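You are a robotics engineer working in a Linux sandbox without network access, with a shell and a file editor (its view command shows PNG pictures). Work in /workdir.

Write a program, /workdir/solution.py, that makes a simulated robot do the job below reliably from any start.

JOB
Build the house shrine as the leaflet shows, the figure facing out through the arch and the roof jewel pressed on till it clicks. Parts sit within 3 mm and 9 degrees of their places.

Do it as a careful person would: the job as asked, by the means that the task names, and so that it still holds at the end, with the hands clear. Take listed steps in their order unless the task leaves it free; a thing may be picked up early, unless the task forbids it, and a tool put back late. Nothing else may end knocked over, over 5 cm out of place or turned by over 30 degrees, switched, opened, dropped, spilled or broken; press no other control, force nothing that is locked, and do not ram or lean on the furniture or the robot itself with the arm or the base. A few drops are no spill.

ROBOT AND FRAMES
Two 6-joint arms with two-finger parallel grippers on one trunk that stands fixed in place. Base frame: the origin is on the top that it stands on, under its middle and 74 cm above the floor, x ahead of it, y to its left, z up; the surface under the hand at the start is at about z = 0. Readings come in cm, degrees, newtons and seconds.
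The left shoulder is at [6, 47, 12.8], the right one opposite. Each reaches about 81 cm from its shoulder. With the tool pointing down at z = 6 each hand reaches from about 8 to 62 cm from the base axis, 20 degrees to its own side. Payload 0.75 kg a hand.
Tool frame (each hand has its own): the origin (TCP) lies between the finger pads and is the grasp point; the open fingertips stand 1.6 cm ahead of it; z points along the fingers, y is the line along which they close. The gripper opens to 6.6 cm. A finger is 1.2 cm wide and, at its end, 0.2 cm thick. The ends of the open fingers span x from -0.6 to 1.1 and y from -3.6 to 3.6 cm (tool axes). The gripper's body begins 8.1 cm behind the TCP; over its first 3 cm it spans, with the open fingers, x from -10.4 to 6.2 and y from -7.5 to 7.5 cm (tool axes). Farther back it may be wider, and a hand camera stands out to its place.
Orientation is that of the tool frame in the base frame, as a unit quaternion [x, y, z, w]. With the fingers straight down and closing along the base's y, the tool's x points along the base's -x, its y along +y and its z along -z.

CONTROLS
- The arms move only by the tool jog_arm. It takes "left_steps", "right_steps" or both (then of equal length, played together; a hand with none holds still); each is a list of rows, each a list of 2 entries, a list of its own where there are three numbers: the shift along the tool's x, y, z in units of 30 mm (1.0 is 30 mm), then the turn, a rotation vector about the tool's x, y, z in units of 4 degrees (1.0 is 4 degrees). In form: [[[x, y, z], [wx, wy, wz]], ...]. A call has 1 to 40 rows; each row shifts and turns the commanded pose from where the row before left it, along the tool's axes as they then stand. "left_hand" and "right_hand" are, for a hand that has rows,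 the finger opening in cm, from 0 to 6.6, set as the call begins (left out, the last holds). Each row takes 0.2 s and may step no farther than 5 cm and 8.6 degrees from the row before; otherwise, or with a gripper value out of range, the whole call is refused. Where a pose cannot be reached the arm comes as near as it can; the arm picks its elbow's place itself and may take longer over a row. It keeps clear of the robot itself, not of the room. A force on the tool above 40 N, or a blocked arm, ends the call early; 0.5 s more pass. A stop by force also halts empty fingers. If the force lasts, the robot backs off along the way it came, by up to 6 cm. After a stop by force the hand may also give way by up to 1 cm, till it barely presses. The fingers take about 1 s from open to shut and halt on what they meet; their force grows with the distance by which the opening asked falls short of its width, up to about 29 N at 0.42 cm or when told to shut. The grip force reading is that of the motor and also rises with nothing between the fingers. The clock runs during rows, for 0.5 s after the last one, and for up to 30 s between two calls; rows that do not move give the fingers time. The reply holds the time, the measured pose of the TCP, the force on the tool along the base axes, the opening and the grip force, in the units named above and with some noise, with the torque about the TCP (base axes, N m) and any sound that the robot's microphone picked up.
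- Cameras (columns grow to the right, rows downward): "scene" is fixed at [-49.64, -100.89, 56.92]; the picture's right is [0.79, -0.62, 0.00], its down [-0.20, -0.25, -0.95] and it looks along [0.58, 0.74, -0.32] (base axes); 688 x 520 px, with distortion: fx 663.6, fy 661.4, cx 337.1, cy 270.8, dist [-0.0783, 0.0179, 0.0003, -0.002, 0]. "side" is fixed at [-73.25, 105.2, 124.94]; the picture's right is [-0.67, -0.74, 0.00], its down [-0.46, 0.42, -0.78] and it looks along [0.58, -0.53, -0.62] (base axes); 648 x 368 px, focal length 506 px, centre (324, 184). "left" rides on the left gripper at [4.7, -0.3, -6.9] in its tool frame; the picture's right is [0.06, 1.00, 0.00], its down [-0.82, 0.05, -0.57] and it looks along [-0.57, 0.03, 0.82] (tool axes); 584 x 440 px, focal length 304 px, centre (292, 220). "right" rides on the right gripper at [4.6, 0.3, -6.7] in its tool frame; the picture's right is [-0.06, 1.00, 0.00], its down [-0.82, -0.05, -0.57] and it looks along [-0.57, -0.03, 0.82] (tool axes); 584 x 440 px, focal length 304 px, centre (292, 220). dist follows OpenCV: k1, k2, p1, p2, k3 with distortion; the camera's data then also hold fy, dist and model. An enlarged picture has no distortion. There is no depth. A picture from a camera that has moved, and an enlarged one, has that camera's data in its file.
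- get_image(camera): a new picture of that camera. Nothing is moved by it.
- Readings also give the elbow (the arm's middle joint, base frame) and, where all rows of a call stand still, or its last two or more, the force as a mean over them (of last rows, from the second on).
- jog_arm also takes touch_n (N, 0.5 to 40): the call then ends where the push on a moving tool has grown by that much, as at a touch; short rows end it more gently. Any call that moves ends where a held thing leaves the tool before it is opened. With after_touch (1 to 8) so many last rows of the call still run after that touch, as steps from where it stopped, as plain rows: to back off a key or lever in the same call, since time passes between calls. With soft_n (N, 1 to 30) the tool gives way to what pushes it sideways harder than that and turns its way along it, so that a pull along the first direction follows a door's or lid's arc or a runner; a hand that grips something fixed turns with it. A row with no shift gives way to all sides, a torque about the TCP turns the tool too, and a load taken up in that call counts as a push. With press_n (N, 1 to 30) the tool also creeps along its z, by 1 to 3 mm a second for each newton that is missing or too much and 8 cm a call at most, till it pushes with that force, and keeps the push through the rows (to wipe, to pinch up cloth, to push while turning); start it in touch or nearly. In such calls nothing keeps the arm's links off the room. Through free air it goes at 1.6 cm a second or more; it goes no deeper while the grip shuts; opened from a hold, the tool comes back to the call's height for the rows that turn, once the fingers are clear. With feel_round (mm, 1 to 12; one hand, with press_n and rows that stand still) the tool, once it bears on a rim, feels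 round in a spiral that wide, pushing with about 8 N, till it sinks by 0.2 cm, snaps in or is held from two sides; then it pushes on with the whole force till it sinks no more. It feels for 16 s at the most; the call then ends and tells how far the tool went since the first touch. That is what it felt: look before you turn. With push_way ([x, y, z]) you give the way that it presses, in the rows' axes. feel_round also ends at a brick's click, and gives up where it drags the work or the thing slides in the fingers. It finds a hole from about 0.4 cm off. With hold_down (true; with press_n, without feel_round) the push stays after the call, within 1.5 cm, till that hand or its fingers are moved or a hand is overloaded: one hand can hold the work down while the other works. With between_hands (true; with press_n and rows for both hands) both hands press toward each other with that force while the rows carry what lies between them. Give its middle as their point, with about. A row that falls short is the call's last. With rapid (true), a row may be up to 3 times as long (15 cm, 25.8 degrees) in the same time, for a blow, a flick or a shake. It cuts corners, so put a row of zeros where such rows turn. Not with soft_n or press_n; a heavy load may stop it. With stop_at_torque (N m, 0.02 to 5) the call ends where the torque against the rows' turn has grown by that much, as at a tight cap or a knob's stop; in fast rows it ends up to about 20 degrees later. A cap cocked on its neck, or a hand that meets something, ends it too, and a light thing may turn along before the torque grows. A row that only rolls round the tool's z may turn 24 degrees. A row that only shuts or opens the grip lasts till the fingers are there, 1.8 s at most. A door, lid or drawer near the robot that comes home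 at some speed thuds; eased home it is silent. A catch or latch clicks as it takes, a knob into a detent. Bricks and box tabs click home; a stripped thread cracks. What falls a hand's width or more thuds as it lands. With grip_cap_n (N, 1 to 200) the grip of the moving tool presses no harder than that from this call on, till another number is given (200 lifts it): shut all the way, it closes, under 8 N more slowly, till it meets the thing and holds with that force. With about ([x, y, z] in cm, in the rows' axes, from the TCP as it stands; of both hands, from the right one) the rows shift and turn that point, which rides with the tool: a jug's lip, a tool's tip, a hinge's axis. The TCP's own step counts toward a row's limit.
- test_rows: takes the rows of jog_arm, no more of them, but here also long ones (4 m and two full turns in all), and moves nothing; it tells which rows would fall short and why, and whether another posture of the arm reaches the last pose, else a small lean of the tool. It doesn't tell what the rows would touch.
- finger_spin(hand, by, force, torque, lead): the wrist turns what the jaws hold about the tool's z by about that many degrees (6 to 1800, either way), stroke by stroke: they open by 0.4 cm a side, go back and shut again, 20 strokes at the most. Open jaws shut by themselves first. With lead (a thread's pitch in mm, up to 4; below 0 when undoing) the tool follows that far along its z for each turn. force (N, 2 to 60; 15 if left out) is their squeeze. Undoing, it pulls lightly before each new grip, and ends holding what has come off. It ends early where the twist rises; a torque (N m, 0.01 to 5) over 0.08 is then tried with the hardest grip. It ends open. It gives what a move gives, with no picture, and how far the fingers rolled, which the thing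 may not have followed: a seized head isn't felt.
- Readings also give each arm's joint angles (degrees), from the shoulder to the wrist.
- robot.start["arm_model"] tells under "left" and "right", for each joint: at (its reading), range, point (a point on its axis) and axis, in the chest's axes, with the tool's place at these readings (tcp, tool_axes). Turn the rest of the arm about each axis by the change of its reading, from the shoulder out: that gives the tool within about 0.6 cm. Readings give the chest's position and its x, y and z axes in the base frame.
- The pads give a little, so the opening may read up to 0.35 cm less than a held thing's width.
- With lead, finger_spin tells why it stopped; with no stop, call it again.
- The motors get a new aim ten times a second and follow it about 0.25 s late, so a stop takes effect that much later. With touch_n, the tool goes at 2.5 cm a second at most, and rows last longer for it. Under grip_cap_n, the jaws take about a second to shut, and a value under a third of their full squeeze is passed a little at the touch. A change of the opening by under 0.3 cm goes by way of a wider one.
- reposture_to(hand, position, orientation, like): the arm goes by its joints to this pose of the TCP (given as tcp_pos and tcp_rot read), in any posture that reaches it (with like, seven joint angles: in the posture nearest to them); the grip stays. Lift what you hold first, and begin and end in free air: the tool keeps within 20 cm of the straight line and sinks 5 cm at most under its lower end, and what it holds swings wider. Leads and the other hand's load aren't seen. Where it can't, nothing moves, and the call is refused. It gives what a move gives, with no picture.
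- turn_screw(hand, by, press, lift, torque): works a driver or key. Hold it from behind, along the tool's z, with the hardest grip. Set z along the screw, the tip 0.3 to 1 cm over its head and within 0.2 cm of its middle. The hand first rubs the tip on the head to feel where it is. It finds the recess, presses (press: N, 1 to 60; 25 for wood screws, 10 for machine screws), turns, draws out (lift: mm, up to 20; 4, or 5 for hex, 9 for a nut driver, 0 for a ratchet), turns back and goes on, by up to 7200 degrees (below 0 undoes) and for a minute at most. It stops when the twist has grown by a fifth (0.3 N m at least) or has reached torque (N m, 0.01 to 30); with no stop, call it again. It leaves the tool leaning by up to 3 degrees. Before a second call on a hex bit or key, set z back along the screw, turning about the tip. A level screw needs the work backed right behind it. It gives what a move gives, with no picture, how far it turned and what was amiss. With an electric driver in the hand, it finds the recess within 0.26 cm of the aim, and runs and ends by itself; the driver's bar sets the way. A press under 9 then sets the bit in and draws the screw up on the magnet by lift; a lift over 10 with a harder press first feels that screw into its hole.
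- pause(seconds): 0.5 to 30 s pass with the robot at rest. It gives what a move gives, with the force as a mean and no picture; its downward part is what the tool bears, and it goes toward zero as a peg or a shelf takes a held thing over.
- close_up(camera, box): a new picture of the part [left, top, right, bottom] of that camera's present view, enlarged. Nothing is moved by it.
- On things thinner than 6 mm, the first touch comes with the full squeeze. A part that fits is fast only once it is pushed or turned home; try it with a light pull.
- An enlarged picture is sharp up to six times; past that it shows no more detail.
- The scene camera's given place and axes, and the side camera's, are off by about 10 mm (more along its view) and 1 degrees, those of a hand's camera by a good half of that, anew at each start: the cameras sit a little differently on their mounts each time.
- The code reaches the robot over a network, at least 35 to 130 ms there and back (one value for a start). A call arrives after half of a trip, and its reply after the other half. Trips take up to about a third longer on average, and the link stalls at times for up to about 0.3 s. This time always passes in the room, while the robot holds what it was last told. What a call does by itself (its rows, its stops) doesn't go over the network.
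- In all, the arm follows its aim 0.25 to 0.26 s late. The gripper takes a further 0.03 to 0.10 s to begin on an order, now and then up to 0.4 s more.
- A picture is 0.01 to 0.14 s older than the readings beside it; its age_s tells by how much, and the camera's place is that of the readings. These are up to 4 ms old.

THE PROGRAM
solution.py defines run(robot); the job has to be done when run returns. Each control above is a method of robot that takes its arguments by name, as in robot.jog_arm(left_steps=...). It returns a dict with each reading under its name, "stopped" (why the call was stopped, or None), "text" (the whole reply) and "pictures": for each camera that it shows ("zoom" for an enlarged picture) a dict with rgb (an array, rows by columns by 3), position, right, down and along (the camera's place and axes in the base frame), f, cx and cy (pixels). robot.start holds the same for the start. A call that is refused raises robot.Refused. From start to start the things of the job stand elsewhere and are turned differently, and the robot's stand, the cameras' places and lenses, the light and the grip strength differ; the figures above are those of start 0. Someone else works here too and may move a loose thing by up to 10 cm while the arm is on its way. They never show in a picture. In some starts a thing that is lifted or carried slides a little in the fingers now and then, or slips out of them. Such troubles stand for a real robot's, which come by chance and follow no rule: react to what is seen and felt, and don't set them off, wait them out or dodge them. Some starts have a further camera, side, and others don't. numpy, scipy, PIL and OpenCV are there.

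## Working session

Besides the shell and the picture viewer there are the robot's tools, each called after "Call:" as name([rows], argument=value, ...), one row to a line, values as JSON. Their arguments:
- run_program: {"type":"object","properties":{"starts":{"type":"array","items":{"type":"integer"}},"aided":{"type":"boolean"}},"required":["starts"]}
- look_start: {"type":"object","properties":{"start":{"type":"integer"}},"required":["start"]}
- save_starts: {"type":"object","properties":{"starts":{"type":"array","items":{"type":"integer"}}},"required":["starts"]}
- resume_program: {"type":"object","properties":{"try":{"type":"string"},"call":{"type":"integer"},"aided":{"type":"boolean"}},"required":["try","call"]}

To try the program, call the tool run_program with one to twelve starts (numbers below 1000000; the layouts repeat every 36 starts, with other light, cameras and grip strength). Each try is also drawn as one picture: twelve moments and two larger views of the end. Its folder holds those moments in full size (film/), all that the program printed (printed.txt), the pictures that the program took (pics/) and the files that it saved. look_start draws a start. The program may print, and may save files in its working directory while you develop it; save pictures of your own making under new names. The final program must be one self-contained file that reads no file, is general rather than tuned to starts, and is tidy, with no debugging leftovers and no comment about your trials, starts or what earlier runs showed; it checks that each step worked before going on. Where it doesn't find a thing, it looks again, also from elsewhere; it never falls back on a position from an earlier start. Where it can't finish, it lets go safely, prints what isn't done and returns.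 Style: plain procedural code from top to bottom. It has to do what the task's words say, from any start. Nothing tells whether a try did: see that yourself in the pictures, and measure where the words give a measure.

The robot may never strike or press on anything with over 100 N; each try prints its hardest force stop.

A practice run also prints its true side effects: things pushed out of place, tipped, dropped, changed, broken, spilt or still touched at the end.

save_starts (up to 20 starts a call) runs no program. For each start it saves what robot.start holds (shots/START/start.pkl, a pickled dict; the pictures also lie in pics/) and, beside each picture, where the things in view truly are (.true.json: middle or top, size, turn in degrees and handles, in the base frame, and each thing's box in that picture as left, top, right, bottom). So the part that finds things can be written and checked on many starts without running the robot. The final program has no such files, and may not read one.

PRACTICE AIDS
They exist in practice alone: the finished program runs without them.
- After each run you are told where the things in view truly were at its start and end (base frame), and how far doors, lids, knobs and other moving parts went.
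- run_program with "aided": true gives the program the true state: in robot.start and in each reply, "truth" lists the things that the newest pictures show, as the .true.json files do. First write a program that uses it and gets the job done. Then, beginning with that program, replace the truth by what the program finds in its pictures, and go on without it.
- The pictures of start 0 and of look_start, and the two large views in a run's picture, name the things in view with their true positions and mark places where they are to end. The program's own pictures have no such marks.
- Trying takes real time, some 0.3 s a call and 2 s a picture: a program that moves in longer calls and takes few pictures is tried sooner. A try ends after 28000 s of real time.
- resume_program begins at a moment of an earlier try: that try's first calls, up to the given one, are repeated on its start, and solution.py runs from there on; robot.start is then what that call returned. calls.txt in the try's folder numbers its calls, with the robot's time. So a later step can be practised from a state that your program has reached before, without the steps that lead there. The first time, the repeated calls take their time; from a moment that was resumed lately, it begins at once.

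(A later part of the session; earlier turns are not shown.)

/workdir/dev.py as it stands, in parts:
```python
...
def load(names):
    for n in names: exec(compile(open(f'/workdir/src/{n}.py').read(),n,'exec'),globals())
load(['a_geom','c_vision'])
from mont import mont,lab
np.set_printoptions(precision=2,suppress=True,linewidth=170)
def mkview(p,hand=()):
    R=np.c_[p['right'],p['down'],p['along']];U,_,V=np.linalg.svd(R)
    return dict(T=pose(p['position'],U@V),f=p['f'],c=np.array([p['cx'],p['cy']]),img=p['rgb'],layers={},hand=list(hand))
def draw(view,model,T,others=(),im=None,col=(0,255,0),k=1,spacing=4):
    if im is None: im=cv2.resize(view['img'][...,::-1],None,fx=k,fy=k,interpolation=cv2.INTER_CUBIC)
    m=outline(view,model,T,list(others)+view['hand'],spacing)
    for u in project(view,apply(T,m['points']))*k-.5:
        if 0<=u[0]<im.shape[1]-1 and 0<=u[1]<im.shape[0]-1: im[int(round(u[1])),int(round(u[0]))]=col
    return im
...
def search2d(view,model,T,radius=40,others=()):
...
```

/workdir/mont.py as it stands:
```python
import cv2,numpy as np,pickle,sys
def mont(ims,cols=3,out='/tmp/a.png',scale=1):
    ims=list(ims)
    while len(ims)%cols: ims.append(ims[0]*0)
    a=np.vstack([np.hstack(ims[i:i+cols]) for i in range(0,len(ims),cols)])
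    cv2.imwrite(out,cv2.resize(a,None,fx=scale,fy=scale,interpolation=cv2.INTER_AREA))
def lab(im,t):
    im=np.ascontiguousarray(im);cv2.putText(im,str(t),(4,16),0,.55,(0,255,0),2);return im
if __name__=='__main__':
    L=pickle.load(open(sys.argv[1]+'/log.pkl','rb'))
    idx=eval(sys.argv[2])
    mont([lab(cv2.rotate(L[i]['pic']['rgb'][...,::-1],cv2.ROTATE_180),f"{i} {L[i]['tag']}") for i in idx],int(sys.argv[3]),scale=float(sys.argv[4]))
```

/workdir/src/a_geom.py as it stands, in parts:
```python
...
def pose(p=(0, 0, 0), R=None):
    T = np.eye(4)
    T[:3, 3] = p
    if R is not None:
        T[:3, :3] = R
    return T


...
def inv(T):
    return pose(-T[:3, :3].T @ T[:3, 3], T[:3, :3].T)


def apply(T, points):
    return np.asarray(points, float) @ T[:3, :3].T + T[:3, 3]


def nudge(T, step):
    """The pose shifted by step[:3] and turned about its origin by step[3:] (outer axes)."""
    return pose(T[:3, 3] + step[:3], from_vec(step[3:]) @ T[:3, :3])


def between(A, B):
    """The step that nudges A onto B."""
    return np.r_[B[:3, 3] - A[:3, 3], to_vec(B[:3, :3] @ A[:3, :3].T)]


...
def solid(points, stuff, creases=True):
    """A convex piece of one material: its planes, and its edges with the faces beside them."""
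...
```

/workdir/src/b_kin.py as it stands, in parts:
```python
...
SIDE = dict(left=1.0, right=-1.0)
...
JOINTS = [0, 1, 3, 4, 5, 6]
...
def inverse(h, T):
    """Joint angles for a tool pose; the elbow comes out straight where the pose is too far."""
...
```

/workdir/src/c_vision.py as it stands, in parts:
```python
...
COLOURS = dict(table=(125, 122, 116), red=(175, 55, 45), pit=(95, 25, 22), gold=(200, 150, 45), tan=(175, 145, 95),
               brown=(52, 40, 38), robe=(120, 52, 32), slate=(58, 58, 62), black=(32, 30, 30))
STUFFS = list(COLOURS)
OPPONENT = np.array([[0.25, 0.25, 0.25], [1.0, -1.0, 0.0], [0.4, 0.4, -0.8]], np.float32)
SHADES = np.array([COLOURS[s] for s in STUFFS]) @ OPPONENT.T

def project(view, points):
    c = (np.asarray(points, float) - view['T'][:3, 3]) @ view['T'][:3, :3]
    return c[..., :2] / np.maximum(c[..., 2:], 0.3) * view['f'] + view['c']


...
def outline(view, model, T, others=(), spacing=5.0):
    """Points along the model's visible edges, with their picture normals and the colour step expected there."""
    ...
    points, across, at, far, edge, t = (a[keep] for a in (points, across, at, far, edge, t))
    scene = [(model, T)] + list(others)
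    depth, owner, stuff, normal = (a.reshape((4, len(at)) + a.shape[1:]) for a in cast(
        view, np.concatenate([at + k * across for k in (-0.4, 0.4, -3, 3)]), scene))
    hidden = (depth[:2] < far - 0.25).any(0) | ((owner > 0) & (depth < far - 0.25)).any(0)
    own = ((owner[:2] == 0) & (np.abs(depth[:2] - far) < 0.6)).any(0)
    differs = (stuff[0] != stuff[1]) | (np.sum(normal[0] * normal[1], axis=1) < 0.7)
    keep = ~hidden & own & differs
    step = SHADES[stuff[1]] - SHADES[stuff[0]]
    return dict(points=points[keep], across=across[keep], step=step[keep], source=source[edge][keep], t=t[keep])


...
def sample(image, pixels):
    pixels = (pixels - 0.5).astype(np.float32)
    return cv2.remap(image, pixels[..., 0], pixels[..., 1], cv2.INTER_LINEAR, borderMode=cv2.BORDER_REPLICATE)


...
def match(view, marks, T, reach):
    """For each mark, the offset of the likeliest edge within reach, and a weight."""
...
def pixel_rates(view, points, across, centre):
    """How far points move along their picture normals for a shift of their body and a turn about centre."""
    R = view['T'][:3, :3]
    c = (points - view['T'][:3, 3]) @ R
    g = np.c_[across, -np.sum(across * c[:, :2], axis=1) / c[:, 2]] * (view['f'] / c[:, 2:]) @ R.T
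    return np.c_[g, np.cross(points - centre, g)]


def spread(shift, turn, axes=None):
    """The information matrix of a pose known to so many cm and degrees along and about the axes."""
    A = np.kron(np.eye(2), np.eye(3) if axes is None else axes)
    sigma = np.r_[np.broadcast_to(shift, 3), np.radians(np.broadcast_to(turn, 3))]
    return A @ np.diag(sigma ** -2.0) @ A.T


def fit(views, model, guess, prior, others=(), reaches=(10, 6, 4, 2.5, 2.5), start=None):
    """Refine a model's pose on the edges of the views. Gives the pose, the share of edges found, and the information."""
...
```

Call:
run_program(starts=[0,1,15,23,33,29], aided=true)

```text
start 0: the program ran to its end; ended at 389 s after 147 calls; force stops 0; side effects: none; picture: runs/009_start0/film.png
truly, at the start (base frame, cm): shrine base middle [17.3, 3.4, 1.7], turned -88.0 degrees; lotus seat middle [37.3, 0.4, 1.3], turned -165.0 degrees; robed figure middle [47.5, -1.9, 3.7], turned -47.0 degrees; leaf halo middle [32.0, -29.4, 6.6], turned -7.0 degrees; lattice panel middle [34.1, -11.7, 6.5], turned -7.0 degrees; arch panel middle [33.6, -16.1, 6.5], turned -7.0 degrees; lattice panel middle [33.1, -20.5, 6.5], turned -7.0 degrees; plain panel middle [32.6, -24.8, 6.5], turned -7.0 degrees; grooved post middle [17.2, 33.8, 8.0], turned -68.0 degrees; grooved post middle [19.0, 29.1, 8.0], turned -68.0 degrees; grooved post middle [20.9, 24.5, 8.0], turned -68.0 degrees; grooved post middle [22.8, 19.8, 8.0], turned -68.0 degrees; ceiling board middle [42.1, 22.8, 1.2], turned -107.0 degrees; shrine roof middle [42.6, 44.2, 3.0], turned -51.0 degrees; candlestick middle [31.4, 1.8, 3.2], turned -53.0 degrees; candlestick middle [60.2, -25.0, 3.2], turned 144.0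 degrees
truly, at the end (base frame, cm): shrine base middle [17.3, 3.4, 1.7], turned -88.0 degrees; lotus seat middle [37.3, 0.4, 1.3], turned -165.0 degrees; robed figure middle [47.5, -1.9, 3.7], turned -47.0 degrees; leaf halo middle [32.0, -29.4, 6.6], turned -7.0 degrees; lattice panel middle [34.1, -11.7, 6.5], turned -7.0 degrees; arch panel middle [33.6, -16.1, 6.5], turned -7.0 degrees; lattice panel middle [33.1, -20.5, 6.5], turned -7.0 degrees; plain panel middle [32.6, -24.8, 6.5], turned -7.0 degrees; grooved post middle [17.2, 33.8, 8.0], turned -68.0 degrees; grooved post middle [19.0, 29.1, 8.0], turned -68.0 degrees; grooved post middle [20.9, 24.5, 8.0], turned -68.0 degrees; grooved post middle [22.8, 19.8, 8.0], turned -68.0 degrees; ceiling board middle [42.1, 22.8, 1.2], turned -107.0 degrees; shrine roof middle [42.6, 44.2, 3.0], turned -51.0 degrees; candlestick middle [31.4, 1.8, 3.2], turned -53.0 degrees; candlestick middle [60.2, -25.0, 3.2], turned 144.0 degrees

start 1: the program ran to its end; ended at 414 s after 148 calls; force stops 0; side effects: none; picture: runs/009_start1/film.png
truly, at the start (base frame, cm): shrine base middle [20.9, 1.5, 1.7], turned -65.0 degrees; lotus seat middle [41.6, -3.6, 1.3], turned 179.0 degrees; robed figure middle [35.2, -31.9, 3.7], turned 47.0 degrees; leaf halo middle [43.7, -42.3, 6.6], turned 1.0 degrees; lattice panel middle [43.5, -24.6, 6.5], turned 1.0 degrees; arch panel middle [43.6, -29.0, 6.5], turned 1.0 degrees; lattice panel middle [43.6, -33.4, 6.5], turned 1.0 degrees; plain panel middle [43.7, -37.8, 6.5], turned 1.0 degrees; grooved post middle [25.4, 36.3, 8.0], turned -108.0 degrees; grooved post middle [23.9, 31.5, 8.0], turned -108.0 degrees; grooved post middle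 [22.3, 26.8, 8.0], turned -108.0 degrees; grooved post middle [20.7, 22.0, 8.0], turned -108.0 degrees; ceiling board middle [43.7, 16.1, 1.2], turned -95.0 degrees; shrine roof middle [49.6, 39.5, 3.0], turned 60.0 degrees; candlestick middle [43.1, -14.8, 3.2], turned -55.0 degrees; candlestick middle [32.0, -23.4, 3.2], turned -86.0 degrees
truly, at the end (base frame, cm): shrine base middle [20.9, 1.5, 1.7], turned -65.0 degrees; lotus seat middle [41.6, -3.6, 1.3], turned 179.0 degrees; robed figure middle [35.2, -31.9, 3.7], turned 47.0 degrees; leaf halo middle [43.7, -42.3, 6.6], turned 1.0 degrees; lattice panel middle [43.5, -24.6, 6.5], turned 1.0 degrees; arch panel middle [43.6, -29.0, 6.5], turned 1.0 degrees; lattice panel middle [43.6, -33.4, 6.5], turned 1.0 degrees; plain panel middle [43.7, -37.8, 6.5], turned 1.0 degrees; grooved post middle [25.4, 36.3, 8.0], turned -108.0 degrees; grooved post middle [23.9, 31.5, 8.0], turned -108.0 degrees; grooved post middle [22.3, 26.8, 8.0], turned -108.0 degrees; grooved post middle [20.7, 22.0, 8.0], turned -108.0 degrees; ceiling board middle [43.7, 16.1, 1.2], turned -95.0 degrees; shrine roof middle [49.6, 39.5, 3.0], turned 60.0 degrees; candlestick middle [43.1, -14.8, 3.2], turned -55.0 degrees; candlestick middle [32.0, -23.4, 3.2], turned -86.0 degrees

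start 15: the program ran to its end; ended at 405 s after 150 calls; force stops 0; side effects: none; picture: runs/009_start15/film.png
truly, at the start (base frame, cm): shrine base middle [22.4, 5.5, 1.7], turned 103.0 degrees; lotus seat middle [46.8, -24.1, 1.3], turned -42.0 degrees; robed figure middle [57.3, -25.8, 3.7], turned 88.0 degrees; leaf halo middle [31.0, -28.8, 6.6], turned -15.0 degrees; lattice panel middle [35.5, -11.6, 6.5], turned -15.0 degrees; arch panel middle [34.4, -15.9, 6.5], turned -15.0 degrees; lattice panel middle [33.3, -20.1, 6.5], turned -15.0 degrees; plain panel middle [32.2, -24.4, 6.5], turned -15.0 degrees; grooved post middle [20.6, 35.7, 8.0], turned -116.0 degrees; grooved post middle [18.4, 31.2, 8.0], turned -116.0 degrees; grooved post middle [16.2, 26.7, 8.0], turned -116.0 degrees; grooved post middle [13.9, 22.3, 8.0], turned -116.0 degrees; ceiling board middle [37.3, 24.9, 1.2], turned -75.0 degrees; shrine roof middle [41.9, 46.5, 3.0], turned -21.0 degrees; candlestick middle [20.4, -9.9, 3.2], turned -178.0 degrees; candlestick middle [9.2, -32.3, 3.2], turned 51.0 degrees
truly, at the end (base frame, cm): shrine base middle [22.4, 5.5, 1.7], turned 103.0 degrees; lotus seat middle [46.8, -24.1, 1.3], turned -42.0 degrees; robed figure middle [57.3, -25.8, 3.7], turned 88.0 degrees; leaf halo middle [31.0, -28.8, 6.6], turned -15.0 degrees; lattice panel middle [35.5, -11.6, 6.5], turned -15.0 degrees; arch panel middle [34.4, -15.9, 6.5], turned -15.0 degrees; lattice panel middle [33.3, -20.1, 6.5], turned -15.0 degrees; plain panel middle [32.2, -24.4, 6.5], turned -15.0 degrees; grooved post middle [20.6, 35.7, 8.0], turned -116.0 degrees; grooved post middle [18.4, 31.2, 8.0], turned -116.0 degrees; grooved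 post middle [16.2, 26.7, 8.0], turned -116.0 degrees; grooved post middle [13.9, 22.3, 8.0], turned -116.0 degrees; ceiling board middle [37.3, 24.9, 1.2], turned -75.0 degrees; shrine roof middle [41.9, 46.5, 3.0], turned -21.0 degrees; candlestick middle [20.4, -9.9, 3.2], turned -178.0 degrees; candlestick middle [9.2, -32.3, 3.2], turned 51.0 degrees

start 23: the program ran to its end; ended at 396 s after 147 calls; force stops 0; side effects: none; picture: runs/009_start23/film.png
truly, at the start (base frame, cm): shrine base middle [28.1, -0.3, 1.7], turned 99.0 degrees; lotus seat middle [27.8, -34.0, 1.3], turned -149.0 degrees; robed figure middle [49.0, 1.3, 3.7], turned 106.0 degrees; leaf halo middle [38.6, -30.9, 6.6], turned 4.0 degrees; lattice panel middle [37.3, -13.2, 6.5], turned 4.0 degrees; arch panel middle [37.6, -17.6, 6.5], turned 4.0 degrees; lattice panel middle [37.9, -21.9, 6.5], turned 4.0 degrees; plain panel middle [38.3, -26.3, 6.5], turned 4.0 degrees; grooved post middle [24.0, 41.2, 8.0], turned -67.0 degrees; grooved post middle [26.0, 36.6, 8.0], turned -67.0 degrees; grooved post middle [28.0, 32.0, 8.0], turned -67.0 degrees; grooved post middle [30.0, 27.4, 8.0], turned -67.0 degrees; ceiling board middle [44.2, 18.8, 1.2], turned 26.0 degrees; shrine roof middle [55.7, 44.2, 3.0], turned 45.0 degrees; candlestick middle [33.5, -40.7, 3.2], turned -132.0 degrees; candlestick middle [15.4, -21.7, 3.2], turned 102.0 degrees
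truly, at the end (base frame, cm): shrine base middle [28.1, -0.3, 1.7], turned 99.0 degrees; lotus seat middle [27.8, -34.0, 1.3], turned -149.0 degrees; robed figure middle [49.0, 1.3, 3.7], turned 106.0 degrees; leaf halo middle [38.6, -30.9, 6.6], turned 4.0 degrees; lattice panel middle [37.3, -13.2, 6.5], turned 4.0 degrees; arch panel middle [37.6, -17.6, 6.5], turned 4.0 degrees; lattice panel middle [37.9, -21.9, 6.5], turned 4.0 degrees; plain panel middle [38.3, -26.3, 6.5], turned 4.0 degrees; grooved post middle [24.0, 41.2, 8.0], turned -67.0 degrees; grooved post middle [26.0, 36.6, 8.0], turned -67.0 degrees; grooved post middle [28.0, 32.0, 8.0], turned -67.0 degrees; grooved post middle [30.0, 27.4, 8.0], turned -67.0 degrees; ceiling board middle [44.2, 18.8, 1.2], turned 26.0 degrees; shrine roof middle [55.7, 44.2, 3.0], turned 45.0 degrees; candlestick middle [33.5, -40.7, 3.2], turned -132.0 degrees; candlestick middle [15.4, -21.7, 3.2], turned 102.0 degrees

start 33: the program ran to its end; ended at 404 s after 149 calls; force stops 0; side effects: none; picture: runs/009_start33/film.png
truly, at the start (base frame, cm): shrine base middle [30.5, 1.1, 1.7], turned -78.0 degrees; lotus seat middle [17.3, -15.6, 1.3], turned -177.0 degrees; robed figure middle [27.7, -13.9, 3.7], turned 22.0 degrees; leaf halo middle [40.1, -37.1, 6.6], turned -4.0 degrees; lattice panel middle [41.2, -19.4, 6.5], turned -4.0 degrees; arch panel middle [40.9, -23.8, 6.5], turned -4.0 degrees; lattice panel middle [40.6, -28.2, 6.5], turned -4.0 degrees; plain panel middle [40.3, -32.6, 6.5], turned -4.0 degrees; grooved post middle [23.5, 34.5, 8.0], turned -91.0 degrees; grooved post middle [23.5, 29.5, 8.0], turned -91.0 degrees; grooved post middle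 [23.4, 24.5, 8.0], turned -91.0 degrees; grooved post middle [23.3, 19.5, 8.0], turned -91.0 degrees; ceiling board middle [43.9, 19.6, 1.2], turned -98.0 degrees; shrine roof middle [53.0, 40.3, 3.0], turned 123.0 degrees; candlestick middle [10.7, -25.9, 3.2], turned 143.0 degrees; candlestick middle [35.0, -13.9, 3.2], turned 160.0 degrees
truly, at the end (base frame, cm): shrine base middle [30.5, 1.1, 1.7], turned -78.0 degrees; lotus seat middle [17.3, -15.6, 1.3], turned -177.0 degrees; robed figure middle [27.7, -13.9, 3.7], turned 22.0 degrees; leaf halo middle [40.1, -37.1, 6.6], turned -4.0 degrees; lattice panel middle [41.2, -19.4, 6.5], turned -4.0 degrees; arch panel middle [40.9, -23.8, 6.5], turned -4.0 degrees; lattice panel middle [40.6, -28.2, 6.5], turned -4.0 degrees; plain panel middle [40.3, -32.6, 6.5], turned -4.0 degrees; grooved post middle [23.5, 34.5, 8.0], turned -91.0 degrees; grooved post middle [23.5, 29.5, 8.0], turned -91.0 degrees; grooved post middle [23.4, 24.5, 8.0], turned -91.0 degrees; grooved post middle [23.3, 19.5, 8.0], turned -91.0 degrees; ceiling board middle [43.9, 19.6, 1.2], turned -98.0 degrees; shrine roof middle [53.0, 40.3, 3.0], turned 123.0 degrees; candlestick middle [10.7, -25.9, 3.2], turned 143.0 degrees; candlestick middle [35.0, -13.9, 3.2], turned 160.0 degrees

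start 29: the program ran to its end; ended at 391 s after 146 calls; force stops 0; side effects: none; picture: runs/009_start29/film.png
truly, at the start (base frame, cm): shrine base middle [17.9, 4.3, 1.7], turned 8.0 degrees; lotus seat middle [43.3, 0.2, 1.3], turned 63.0 degrees; robed figure middle [30.6, 6.8, 3.7], turned -122.0 degrees; leaf halo middle [38.4, -28.1, 6.6], turned 34.0 degrees; lattice panel middle [28.5, -13.3, 6.5], turned 34.0 degrees; arch panel middle [31.0, -17.0, 6.5], turned 34.0 degrees; lattice panel middle [33.4, -20.7, 6.5], turned 34.0 degrees; plain panel middle [35.9, -24.3, 6.5], turned 34.0 degrees; grooved post middle [20.6, 37.0, 8.0], turned -93.0 degrees; grooved post middle [20.4, 32.0, 8.0], turned -93.0 degrees; grooved post middle [20.2, 27.0, 8.0], turned -93.0 degrees; grooved post middle [19.9, 22.0, 8.0], turned -93.0 degrees; ceiling board middle [38.6, 26.0, 1.2], turned 89.0 degrees; shrine roof middle [44.9, 45.6, 3.0], turned 81.0 degrees; candlestick middle [19.0, -39.5, 3.2], turned 88.0 degrees; candlestick middle [20.1, -15.7, 3.2], turned -122.0 degrees
truly, at the end (base frame, cm): shrine base middle [17.9, 4.3, 1.7], turned 8.0 degrees; lotus seat middle [43.3, 0.2, 1.3], turned 63.0 degrees; robed figure middle [30.6, 6.8, 3.7], turned -122.0 degrees; leaf halo middle [38.4, -28.1, 6.6], turned 34.0 degrees; lattice panel middle [28.5, -13.3, 6.5], turned 34.0 degrees; arch panel middle [31.0, -17.0, 6.5], turned 34.0 degrees; lattice panel middle [33.4, -20.7, 6.5], turned 34.0 degrees; plain panel middle [35.9, -24.3, 6.5], turned 34.0 degrees; grooved post middle [20.6, 37.0, 8.0], turned -93.0 degrees; grooved post middle [20.4, 32.0, 8.0], turned -93.0 degrees; grooved post middle [20.2, 27.0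, 8.0], turned -93.0 degrees; grooved post middle [19.9, 22.0, 8.0], turned -93.0 degrees; ceiling board middle [38.6, 26.0, 1.2], turned 89.0 degrees; shrine roof middle [44.9, 45.6, 3.0], turned 81.0 degrees; candlestick middle [19.0, -39.5, 3.2], turned 88.0 degrees; candlestick middle [20.1, -15.7, 3.2], turned -122.0 degrees
```

```bash
cd /workdir; python3 - <<'E'
from dev import *
load(['b_kin'])
for f in sorted(glob.glob('runs/009*/L.pkl')):
    L,B=pickle.load(open(f,'rb'))
    for h in SIDE:
        E=np.array([np.array(r[h+'_joint angles'])[JOINTS]-Q[h] for Q,r in L])
        print(f[5:-6],h,'up',E[5:8].mean(0),'down',E[18:24].mean(0),'rest',E[-1])
L,B=pickle.load(open('runs/009_start1/L.pkl','rb'))
for Q,r in L: 
    T=pose(r['right_tcp_pos'],Rotation.from_quat(r['right_tcp_rot']).as_matrix())
    print(inverse('right',T)-Q['right'],r['right_ft_force'],r['time_s'])
E
```

```text
Traceback (most recent call last):
  File "<stdin>", line 5, in <module>
NameError: name 'SIDE' is not defined
```

```bash
cd /workdir; sed -i "s/^load(\['a_geom','c_vision'\])/load([os.path.basename(f)[:-3] for f in sorted(glob.glob('\/workdir\/src\/*.py'))])/" dev.py
python3 - <<'E'
from dev import *
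for f in sorted(glob.glob('runs/009*/L.pkl')):
    L,B=pickle.load(open(f,'rb'))
    for h in SIDE:
        E=np.array([np.array(r[h+'_joint angles'])[JOINTS]-Q[h] for Q,r in L])
        print(f[9:-6],h,'up',E[5:8].mean(0),'down',E[18:24].mean(0),'rest',E[-1])
L,B=pickle.load(open('runs/009_start1/L.pkl','rb'))
for Q,r in L[4:]: 
    T=pose(r['right_tcp_pos'],Rotation.from_quat(r['right_tcp_rot']).as_matrix())
    print(inverse('right',T)-Q['right'],r['right_ft_force'],r['time_s'])
E
```

```text
start0 left up [-0.15 -0.97 -0.21 -0.1  -0.38 -0.32] down [-0.12  0.58  0.39  0.3   0.33 -0.38] rest [-0.08 -0.84  0.12 -0.1  -0.08 -0.08]
start0 right up [-0.35 -1.24  0.02 -0.03 -0.45 -0.35] down [-0.08  0.46  0.89  0.3   0.23 -0.23] rest [-0.08 -1.14  0.32  0.1  -0.28 -0.18]
start1 left up [-0.12 -0.91 -0.34 -0.13 -0.28 -0.38] down [0.1  0.64 0.69 0.2  0.28 0.05] rest [ 0.02 -0.74 -0.08 -0.2   0.02 -0.28]
start1 right up [-0.05 -1.04 -0.08 -0.03 -0.25  0.18] down [0.1  0.54 0.57 0.27 0.35 0.03] rest [-0.18 -0.94  0.22  0.   -0.08 -0.08]
start15 left up [ 0.15 -0.74 -0.11 -0.53 -0.38 -0.12] down [ 0.55  0.94  0.56 -0.25  0.2   0.57] rest [ 0.42 -0.64  0.32 -0.6  -0.28  0.22]
start15 right up [-0.22 -1.34  0.09 -0.1  -0.45 -0.25] down [ 0.05  0.38  0.82  0.22  0.18 -0.1 ] rest [ 0.02 -1.24  0.42 -0.1  -0.28 -0.38]
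start23 left up [-0.25 -1.04 -0.08 -0.07 -0.45 -0.22] down [-0.03  0.54  0.66  0.27  0.23 -0.23] rest [-0.28 -0.74  0.02  0.1   0.02 -0.38]
start23 right up [-0.15 -1.07 -0.34 -0.2  -0.28 -0.42] down [-0.07  0.54  0.76  0.33  0.27  0.07] rest [-0.08 -1.24  0.42 -0.1  -0.28 -0.18]
start29 left up [ 0.08 -0.84  0.02 -0.5  -0.12  0.02] down [ 0.58  0.74  0.59 -0.28  0.27  0.28] rest [ 0.12 -0.84  0.32 -0.3  -0.18 -0.08]
start29 right up [-0.02 -1.24 -0.14 -0.03 -0.28 -0.02] down [0.18 0.28 0.82 0.23 0.17 0.3 ] rest [-0.18 -1.24  0.42  0.1  -0.28 -0.28]
start33 left up [-0.35 -0.84 -0.21 -0.07 -0.18 -0.38] down [0.13 0.59 0.74 0.13 0.08 0.02] rest [-0.08 -0.74  0.02 -0.2  -0.18 -0.18]
start33 right up [-0.32 -1.01 -0.11 -0.23 -0.45 -0.22] down [0.03 0.36 0.76 0.25 0.27 0.13] rest [-0.08 -1.04  0.22 -0.1  -0.18 -0.18]
[ 0.17 -0.74 -0.21 -0.26 -0.15  0.4 ] [-0.8, -0.1, 1.1] 8.0
[ 0.05 -1.12  0.17 -0.09 -0.52  0.26] [0.1, 0.6, 1.6] 8.8
[-0.17 -1.09 -0.13  0.06 -0.21  0.19] [0.0, -1.1, 0.6] 9.7
[-0.15 -1.1  -0.21  0.   -0.24  0.11] [0.7, 0.0, 0.5] 10.5
[ 0.14 -0.74  0.12  0.27  0.14  0.36] [-0.4, -0.2, 0.0] 11.3
[ 0.11 -0.44  0.47  0.25  0.16  0.35] [-1.2, -1.2, -0.7] 12.2
[ 0.27 -0.13  0.53  0.2   0.37  0.48] [-1.3, 0.5, -0.9] 13.0
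[0.31 0.25 0.42 0.18 0.51 0.49] [-0.9, 0.1, -1.3] 13.8
[0.35 0.45 0.53 0.25 0.3  0.52] [-0.1, -0.2, -1.2] 14.7
[0.27 0.7  0.44 0.22 0.29 0.31] [1.3, 1.3, -1.6] 15.6
[0.29 0.56 0.65 0.14 0.27 0.33] [0.1, 0.1, -1.0] 16.4
[0.2  0.42 0.69 0.22 0.21 0.23] [-0.1, 0.2, -1.9] 17.2
[0.14 0.64 0.55 0.28 0.38 0.15] [-0.4, 0.5, -1.5] 18.1
[0.03 0.49 0.63 0.43 0.12 0.03] [0.4, 0.1, -1.7] 18.9
[ 0.14  0.63  0.46  0.4   0.44 -0.04] [0.3, -0.1, -2.5] 19.7
[0.2  0.33 0.79 0.11 0.2  0.23] [-0.1, -0.2, -0.8] 20.6
[ 0.14  0.58  0.6   0.26  0.47 -0.01] [-0.2, 0.2, -1.8] 21.4
[0.13 0.3  0.9  0.14 0.02 0.06] [-0.1, 0.2, -1.4] 22.2
[-0.11  0.68  0.34  0.41  0.47  0.17] [-1.2, 0.0, -2.5] 23.1
[0.05 0.75 0.35 0.2  0.53 0.27] [0.2, 0.4, -0.6] 23.9
[-0.1   0.18  0.06 -0.12 -0.03  0.07] [0.3, 1.1, 0.2] 24.8
[-0.26 -0.13 -0.23  0.03  0.09 -0.  ] [0.4, 0.9, 0.7] 25.6
[-0.05 -0.33 -0.4  -0.21  0.04  0.21] [1.3, 0.5, 1.7] 26.4
[-0.01 -0.72 -0.42 -0.27  0.06  0.28] [0.4, 0.3, 0.8] 27.3
[-0.12 -0.96 -0.31 -0.26 -0.1   0.2 ] [-0.2, -0.9, 0.6] 28.1
[-0.12 -1.08 -0.28 -0.13 -0.1   0.14] [-0.4, 0.4, 0.9] 28.9
[-0.34 -1.09 -0.18  0.01 -0.29 -0.25] [0.4, -0.2, 0.5] 29.8
[-0.17 -1.2  -0.06 -0.07 -0.28 -0.05] [0.5, 0.2, 1.3] 30.6
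[-0.34 -1.13 -0.13 -0.02 -0.32 -0.09] [0.9, 0.2, 2.2] 31.4
[-0.26 -1.14 -0.09 -0.07 -0.34  0.02] [0.5, 0.7, 1.5] 32.3
[-0.19 -1.03  0.05 -0.   -0.24 -0.01] [0.0, -0.3, 0.4] 36.1
[-0.18 -0.91  0.05  0.01 -0.1  -0.  ] [-1.0, 0.3, 0.2] 39.9
[-0.1  -0.89  0.13 -0.09 -0.14  0.07] [0.4, -1.0, -0.9] 43.8
```

```bash
cd /workdir; python3 - <<'E'
from dev import *
L=pickle.load(open('runs/009_start0/log.pkl','rb'))
L=[l for l in L if l['tag'][:3]=='gap' and l['h']=='right']
print([(l['tag'],l['r']['right_finger_gap']) for l in L])
g=lambda im:(255*(im/255.)**.55).astype(np.uint8)
mont([lab(g(L[i]['pic']['rgb'][...,::-1]),L[i]['tag']) for i in (0,1,2,3,4,6)],3)
E
```

```text
[('gap6.6', 6.58), ('gap6.6z', 6.58), ('gap4', 4.04), ('gap2', 1.98), ('gap2z', 1.98), ('gap0.5', 0.58), ('gap0', 0.01)]
```

View /tmp/a.png

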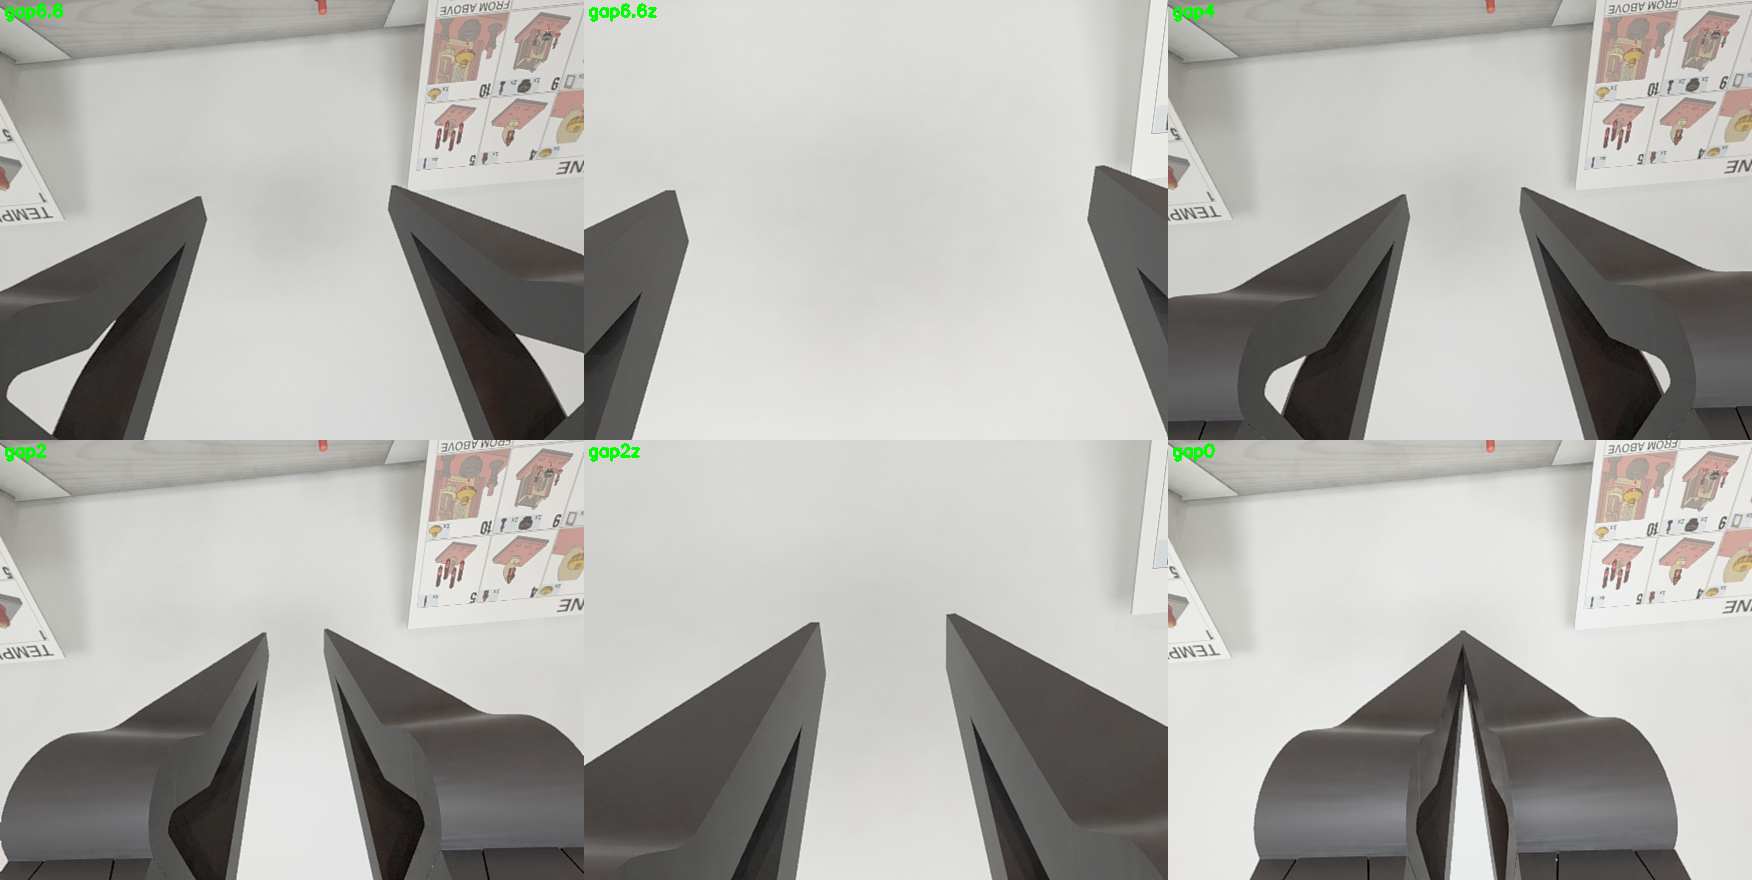

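```bash
cd /workdir; cat >> dev.py <<'E'
def fit_dims2(build,P,free,groups,poses,prior,reaches=(8,5,3,2.5,2),sig=.5,guess=None,others=None):
    "groups: list of lists of views sharing one pose; build(P,view)"
    P=dict(P);P0=dict(P);poses=list(poses);G=list(guess or poses);nf=len(free)
    for reach in reaches:
        n=nf+6*len(groups);H=np.zeros((n,n));g=np.zeros(n);info=[]
        for i,k in enumerate(free): H[i,i]+=1/sig**2; g[i]+=(P0[k]-P[k])/sig**2
        for v,grp in enumerate(groups):
            T=poses[v];s=slice(nf+6*v,nf+6*v+6);H[s,s]+=prior;g[s]+=prior@between(T,G[v]);sh=[]
            for view in grp:
                M=build(P,view);dM=[build({**P,k:P[k]+1e-3},view) for k in free]
                m=outline(view,M,T,view['hand']+(others(view,T) if others else []),4)
                if len(m['t'])<3: continue
                tg,w=match(view,m,T,reach)
                pts=apply(T,m['points']);miss=np.sum((tg-project(view,pts))*m['across'],1)
                Jp=pixel_rates(view,pts,m['across'],T[:3,3])
                J=np.zeros((len(miss),n));J[:,s]=Jp
                for i,Mi in enumerate(dM):
                    p=np.array([Mi[s_[0]]['points'][s_[1]]*(1-t)+Mi[s_[0]]['points'][s_[2]]*t for s_,t in zip(m['source'],m['t'])])
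                    J[:,i]=np.sum(((p-m['points'])/1e-3)@T[:3,:3].T*Jp[:,:3],1)
                ww=w/(1+(miss/(.4*reach))**2)**2/4
                H+=J.T@(J*ww[:,None]);g+=J.T@(ww*miss);sh.append(np.mean(w*(abs(miss)<1.5)))
            info.append(round(float(np.mean(sh)),2))
        x=np.linalg.solve(H,g)
        for i,k in enumerate(free): P[k]+=x[i]
        poses=[nudge(T,x[nf+6*v:nf+6*v+6]) for v,T in enumerate(poses)]
    sd=np.sqrt(np.diag(np.linalg.inv(H)))
    print(' '.join(f'{k}={P[k]:.3f}({sd[i]:.3f})' for i,k in enumerate(free)),info)
    return P,poses
def readT(r,h): return pose(r[h+'_tcp_pos'],Rotation.from_quat(r[h+'_tcp_rot']).as_matrix())
DEG=np.array([1,1,1,57.296,57.296,57.296])
E
python3 - <<'E'
from dev import *
# given mounts
for h in SIDE:
    A=[]
    for s in (0,1,15,23):
        L=[l for l in pickle.load(open(f'runs/009_start{s}/log.pkl','rb')) if l['h']==h]
        m=np.array([(inv(readT(l['r'],h))@mkview(l['pic'])['T'])[:3] for l in L]);print(h,s,m.mean(0)[:,3],m.std(0)[:,3]);A.append(m.mean(0))
    print(np.round(np.mean(A,0),4).tolist(),Rotation.from_matrix(np.mean(A,0)[:,:3]).as_euler('ZYZ',degrees=True))
E
```

```text
left 0 [ 4.71 -0.24 -6.87] [0.07 0.08 0.02]
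left 1 [ 4.72 -0.29 -6.88] [0.08 0.08 0.05]
left 15 [ 4.7  -0.33 -6.85] [0.07 0.09 0.02]
left 23 [ 4.67 -0.29 -6.83] [0.06 0.08 0.04]
[[0.0607, -0.8165, -0.5741, 4.7023], [0.9982, 0.0496, 0.035, -0.2866], [-0.0001, -0.5752, 0.818, -6.855]] [176.51  35.11 -89.99]
right 0 [ 4.6  0.3 -6.7] [0.07 0.07 0.04]
right 1 [ 4.72  0.25 -6.88] [0.07 0.09 0.04]
right 15 [ 4.71  0.26 -6.85] [0.07 0.07 0.04]
right 23 [ 4.68  0.27 -6.83] [0.07 0.07 0.05]
[[-0.0588, -0.8168, -0.574, 4.6766], [0.9983, -0.0481, -0.0337, 0.272], [-0.0001, -0.575, 0.8182, -6.8151]] [-176.64   35.1   -89.99]
```

```bash
cd /workdir; python3 - <<'E'
from dev import *
for h,s in (('left',0),('right',0),('right',15),('left',23)):
    L=[l for l in pickle.load(open(f'runs/009_start{s}/log.pkl','rb')) if l['h']==h]
    A=[];b=[]
    for l in L:
        T=readT(l['r'],h);C=mkview(l['pic'])['T'];A.append(np.c_[T[:3,:3],np.eye(3)]);b.append(C[:3,3]-T[:3,3])
    A=np.concatenate(A);b=np.concatenate(b);x=np.linalg.lstsq(A,b,rcond=None)[0];print(x,(b-A@x).reshape(-1,3).std(0))
    if s==15:
        for l in L[10:]:
            T=readT(l['r'],h);C=mkview(l['pic'])['T'];print(l['tag'],(inv(T)@C)[:3,3],T[:3,3],C[:3,3],l['pic']['age_s'])
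E
```

```text
[ 4.7  -0.28 -6.86 -0.01  0.12  0.  ] [0.02 0.02 0.02]
[ 4.6   0.27 -6.69 -0.07  0.09  0.01] [0.01 0.02 0.01]
[ 4.7   0.28 -6.85  0.05 -0.09 -0.  ] [0.01 0.01 0.02]
cal [ 4.77  0.2  -6.85] [23.31 -0.67 22.45] [22.9  -5.32 29.37] 0.046
cal [ 4.6   0.23 -6.9 ] [23.55  1.17 19.06] [21.78  1.19 27.17] 0.034
cal [ 4.75  0.35 -6.92] [36.95 -7.68 22.51] [ 43.33 -12.26  25.5 ] 0.036
cal [ 4.79  0.33 -6.9 ] [38.18 -4.86 21.36] [44.63 -8.88 24.96] 0.037
cal [ 4.77  0.17 -6.83] [23.89  2.72 19.11] [21.74 -0.9  26.3 ] 0.014
cal [ 4.64  0.32 -6.89] [24.95  3.11 20.77] [26.4   4.86 28.77] 0.034
gap6.6 [ 4.68  0.21 -6.8 ] [ 35.92 -30.17  29.72] [ 27.67 -29.93  29.84] 0.037
gap6.6z [ 4.68  0.21 -6.8 ] [ 35.92 -30.17  29.72] [ 27.67 -29.93  29.84] 0.04
gap4 [ 4.68  0.19 -6.8 ] [ 35.91 -30.17  29.73] [ 27.66 -29.94  29.85] 0.042
gap2 [ 4.69  0.2  -6.8 ] [ 35.9  -30.18  29.76] [ 27.64 -29.94  29.87] 0.044
gap2z [ 4.69  0.2  -6.8 ] [ 35.9  -30.18  29.76] [ 27.64 -29.94  29.87] 0.024
gap0.5 [ 4.64  0.19 -6.81] [ 35.87 -30.2   29.75] [ 27.63 -29.96  29.91] 0.016
gap0 [ 4.66  0.21 -6.81] [ 35.88 -30.12  29.74] [ 27.63 -29.93  29.89] 0.018
[ 4.7  -0.28 -6.86  0.1  -0.06  0.  ] [0.01 0.02 0.02]
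```

```bash
cd /workdir; cat > /tmp/f.py <<'E'
from dev import *
MOUNT={h:pose((4.7,-0.28*s,-6.85),Rotation.from_euler('ZYZ',[176.55*s,35.1,-90],degrees=True).as_matrix()) for h,s in SIDE.items()}
def build(P,view):
    g=view['gap']/2;M=[];Ti=inv(MOUNT[view['h']])
    for s in(-1,1):
        pts=[(x,s*(g+y),1.6) for x in(P['x0'],P['x1']) for y in(P['yi'],P['yo'])]
        pts+=[(x,s*(g+y),-3.) for x in(P['X0'],P['X1']) for y in(P['Yi'],P['Yo'])]
        M.append(solid(apply(Ti,pts),'black',False))
    return M
P=dict(x0=-.45,x1=.45,yi=0,yo=.15,X0=-1.6,X1=1.6,Yi=.25,Yo=1.7)
groups=[];poses=[]
for s in (0,1,15,23,29,33):
    L=pickle.load(open(f'runs/009_start{s}/log.pkl','rb'))
    for h in SIDE:
        grp=[]
        for l in L:
            if l['h']==h and l['tag'] in('gap6.6','gap4','gap2','gap6.6z','gap2z'):
                v=mkview(l['pic']);v['T']=np.eye(4);v['gap']=l['r'][h+'_finger_gap'];v['h']=h
                if l['tag'][-1]!='z': v['img']=v['img'][:265]
                else: v['img']=v['img'][:340]
                grp.append(v)
        best=None
        for dz in(-1,0,1):
            T=search2d(grp[0],build(P,grp[0]),pose((0,0,dz)),50);c=apply(T,[0,0,10]);T=pose((c[0],c[1],dz))
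            T,sh,_=fit(grp[:1],build(P,grp[0]),T,spread(1,.5),reaches=(20,12,8,5,3))
            if best is None or sh>best[0]:best=(sh,T)
        groups.append(grp);poses.append(best[1])
P,poses=fit_dims2(build,P,list(P),groups,poses,spread((.4,.4,.6),.6),(20,14,10,8,5,3,3,2,2),guess=[np.eye(4)]*12)
for T in poses: print(between(np.eye(4),T)*DEG)
pickle.dump(poses,open('/tmp/mounts.pkl','wb'))
mont([draw(v,build(P,v),poses[k])[:340 if v['img'].shape[0]>300 else 265][-265:] for k in(1,4) for v in groups[k][:2]+groups[k][4:]],3)
E
python3 -c "exec(open('/tmp/f.py').read())"
```

```text
x0=-0.223(0.116) x1=0.770(0.116) yi=0.000(0.002) yo=0.165(0.007) X0=-1.787(0.116) X1=1.721(0.114) Yi=0.412(0.008) Yo=2.075(0.012) [0.46, 0.98, 0.98, 0.96, 0.97, 0.93, 0.48, 0.98, 0.94, 0.98, 0.94, 0.96]
[-0.23  0.08 -0.28 -0.42  0.67  0.63]
[ 0.12  0.5   1.33 -0.73  0.19 -0.18]
[-0.18  0.13 -0.41 -0.25 -0.1   0.26]
[-0.41 -0.01  0.81 -0.22 -0.06 -0.16]
[ 0.29  0.03 -0.98 -0.2   0.17  0.39]
[ 0.16 -0.4   1.02 -0.36  0.59  0.24]
[ 0.59 -0.03 -0.3   0.03 -0.83  1.12]
[-0.22  0.29  0.4  -0.02 -0.02 -0.55]
[-0.08 -0.27 -0.68  0.13  0.19 -0.42]
[ 0.26  0.14 -0.15  0.41 -0.17  0.21]
[ 0.21 -0.44 -0.8   0.32  0.54  0.32]
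[ 0.15 -0.26 -0.15 -0.2   0.06 -0.19]
```

View /tmp/a.png

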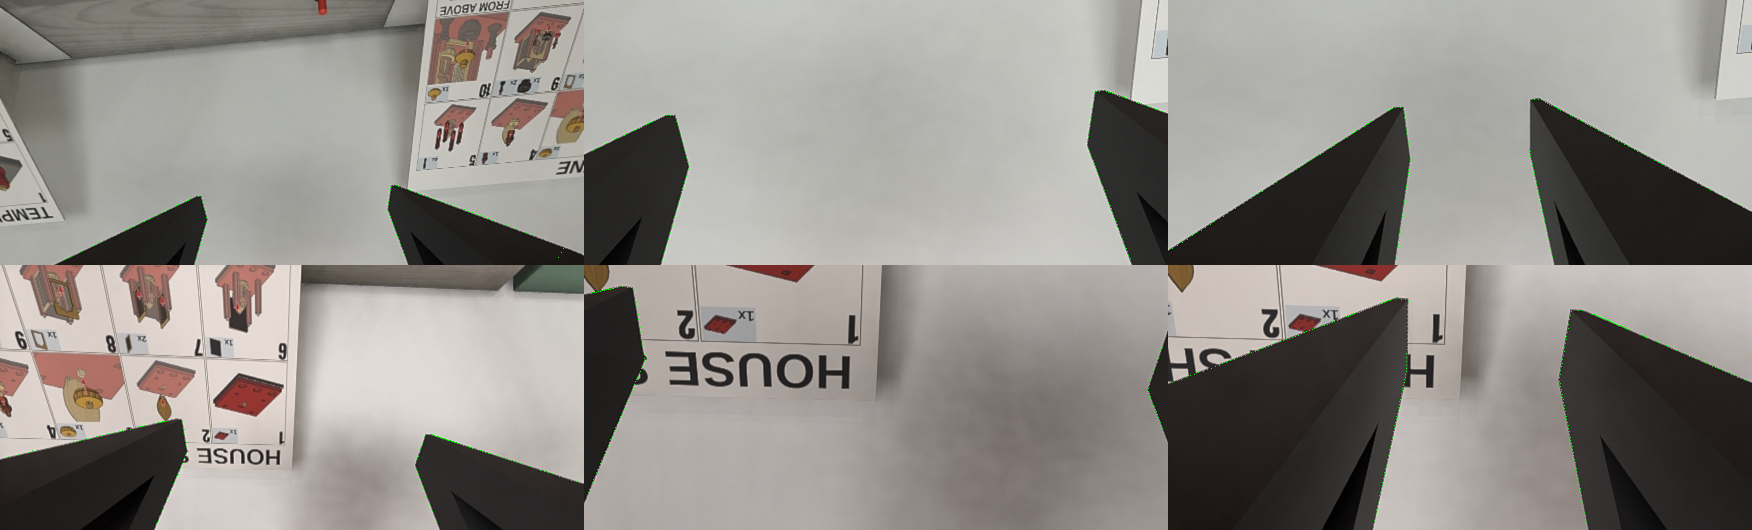

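```bash
cd /workdir
cat >> src/c_vision.py <<'E'


KINDS = dict(table=3, red=0, pit=0, robe=0, gold=1, tan=1, brown=2, slate=2, black=2)


def ramp(x, low, high):
    return np.clip((x - low) / (high - low), 0, 1)


def tints(view, blur=0.0):
    """How reddish, yellowish, dark and plain each pixel is."""
    key = ('tints', blur)
    if key not in view['layers']:
        if blur:
            view['layers'][key] = cv2.GaussianBlur(tints(view), (0, 0), blur)
        else:
            r, g, b = np.moveaxis(cv2.GaussianBlur(view['img'].astype(np.float32), (0, 0), 0.7) / view['white'], 2, 0)
            warm, sunny = (r - g) / (r + g + 0.25), (g - b) / (g + b + 0.25)
            red = ramp(warm, 0.08, 0.16) * ramp(warm - 0.8 * sunny, -0.02, 0.04)
            yellow = ramp(sunny, 0.05, 0.11) * (1 - red)
            dark = ramp(-(r + g + b) / 3, -0.66, -0.46) * (1 - red - yellow)
            view['layers'][key] = np.dstack([red, yellow, dark, 1 - red - yellow - dark]).astype(np.float32)
    return view['layers'][key]


def agreement(view, marks, T, steps, width):
    """For each step of the pose, how well the tints on both sides of the outline suit the model."""
    use = np.flatnonzero(marks['kinds'][:, 0] != marks['kinds'][:, 1])
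    use = use[::1 + len(use) // 140]
    if not len(use):
        return np.zeros(len(steps))
    arms = marks['points'][use] @ T[:3, :3].T
    turns = Rotation.from_rotvec(steps[:, 3:]).as_matrix()
    at = project(view, arms @ turns.transpose(0, 2, 1) + (T[:3, 3] + steps[:, :3])[:, None])
    image, across = tints(view, round(width * 0.5, 1)), marks['across'][use] * width
    wanted = np.eye(4)[marks['kinds'][use]] * (1, 1, 1, 0)
    change = sample(image, at + across) - sample(image, at - across)
    inside = np.all((at > 0) & (at < view['img'].shape[1::-1]), axis=2)
    wanted = wanted[:, 1] - wanted[:, 0]
    return np.mean(inside * np.einsum('hnk,nk->hn', change, wanted) / np.abs(wanted).sum(1), axis=1)


def search(views, model, guess, prior, others=(), widths=(6, 4, 2.5, 2)):
    """The pose near the guess whose outline best suits the tints, and how well (about 0 to 1)."""
    dice = np.random.default_rng(0)
    root = np.linalg.cholesky(np.linalg.inv(prior)).T
    steps, T, best = dice.normal(size=(2500, 6)) @ root * 1.2, guess, 0.0
    for n, width in enumerate(widths):
        here = between(guess, T)
        score = np.mean([agreement(v, outline(v, model, T, list(others) + v['hand']), T, steps - here, width)
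                         for v in views], axis=0)
        order = np.argsort(0.004 * np.sum(steps @ prior * steps, axis=1) - score)[:20]
        T, best, elite = nudge(guess, steps[order[0]]), score[order[0]], steps[order]
        steps = np.r_[elite, np.repeat(elite, 40, axis=0) + dice.normal(size=(800, 6)) @ root * 0.35 * 0.55 ** n]
    return T, best


def locate(views, model, guess, prior, others=()):
    """Search, then fit: the pose, the share of its edges found, and the information."""
    start, _ = search(views, model, guess, prior, others)
    return fit(views, model, guess, prior, others, (6, 4, 3, 2.5), start)
E
python3 - <<'E'
import re
s=open('/workdir/src/c_vision.py').read()
s=s.replace("step=step[keep], source","step=step[keep], kinds=kinds[keep], source").replace("    step = SHADES[stuff[1]] - SHADES[stuff[0]]\n","    step, kinds = SHADES[stuff[1]] - SHADES[stuff[0]], KINDS[stuff[:2].T]\n")
s=s.replace("KINDS = dict(table=3, red=0, pit=0, robe=0, gold=1, tan=1, brown=2, slate=2, black=2)\n\n\n","")
s=s.replace("STUFFS = list(COLOURS)\n","STUFFS = list(COLOURS)\nKINDS = np.array([3, 0, 0, 1, 1, 2, 0, 2, 2])\n")
open('/workdir/src/c_vision.py','w').write(s)
s=open('/workdir/dev.py').read()
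s=s.replace("def mkview(p,hand=()):","def white(im):\n    a=im[:200].reshape(-1,3).astype(np.float32);k=(a.max(1)-a.min(1)<.25*a.mean(1))&(a.mean(1)>60)&(a.mean(1)<200)\n    return np.median(a[k],0) if k.sum()>500 else np.float32([125,122,116])\ndef mkview(p,hand=(),w=None):").replace("hand=list(hand))","hand=list(hand),white=white(p['rgb']) if w is None else w)")
open('/workdir/dev.py','w').write(s)
E
python3 - <<'E'
from dev import *
t=[]
for s,h in [(2,'right'),(5,'right'),(16,'right'),(29,'right'),(31,'right'),(4,'right'),(11,'left'),(2,'left'),(20,'left')]:
    v=mkview(pickle.load(open(f'shots/{s}/start.pkl','rb'))['pictures'][h])
    c=tints(v)@np.array([[0,0,255],[0,230,230],[0,0,0],[200,200,200]]);t.append(lab(c.astype(np.uint8)[:260],f"{s} {v['white']}"))
mont(t,3,scale=.8)
E
```

```text
(no output)
```

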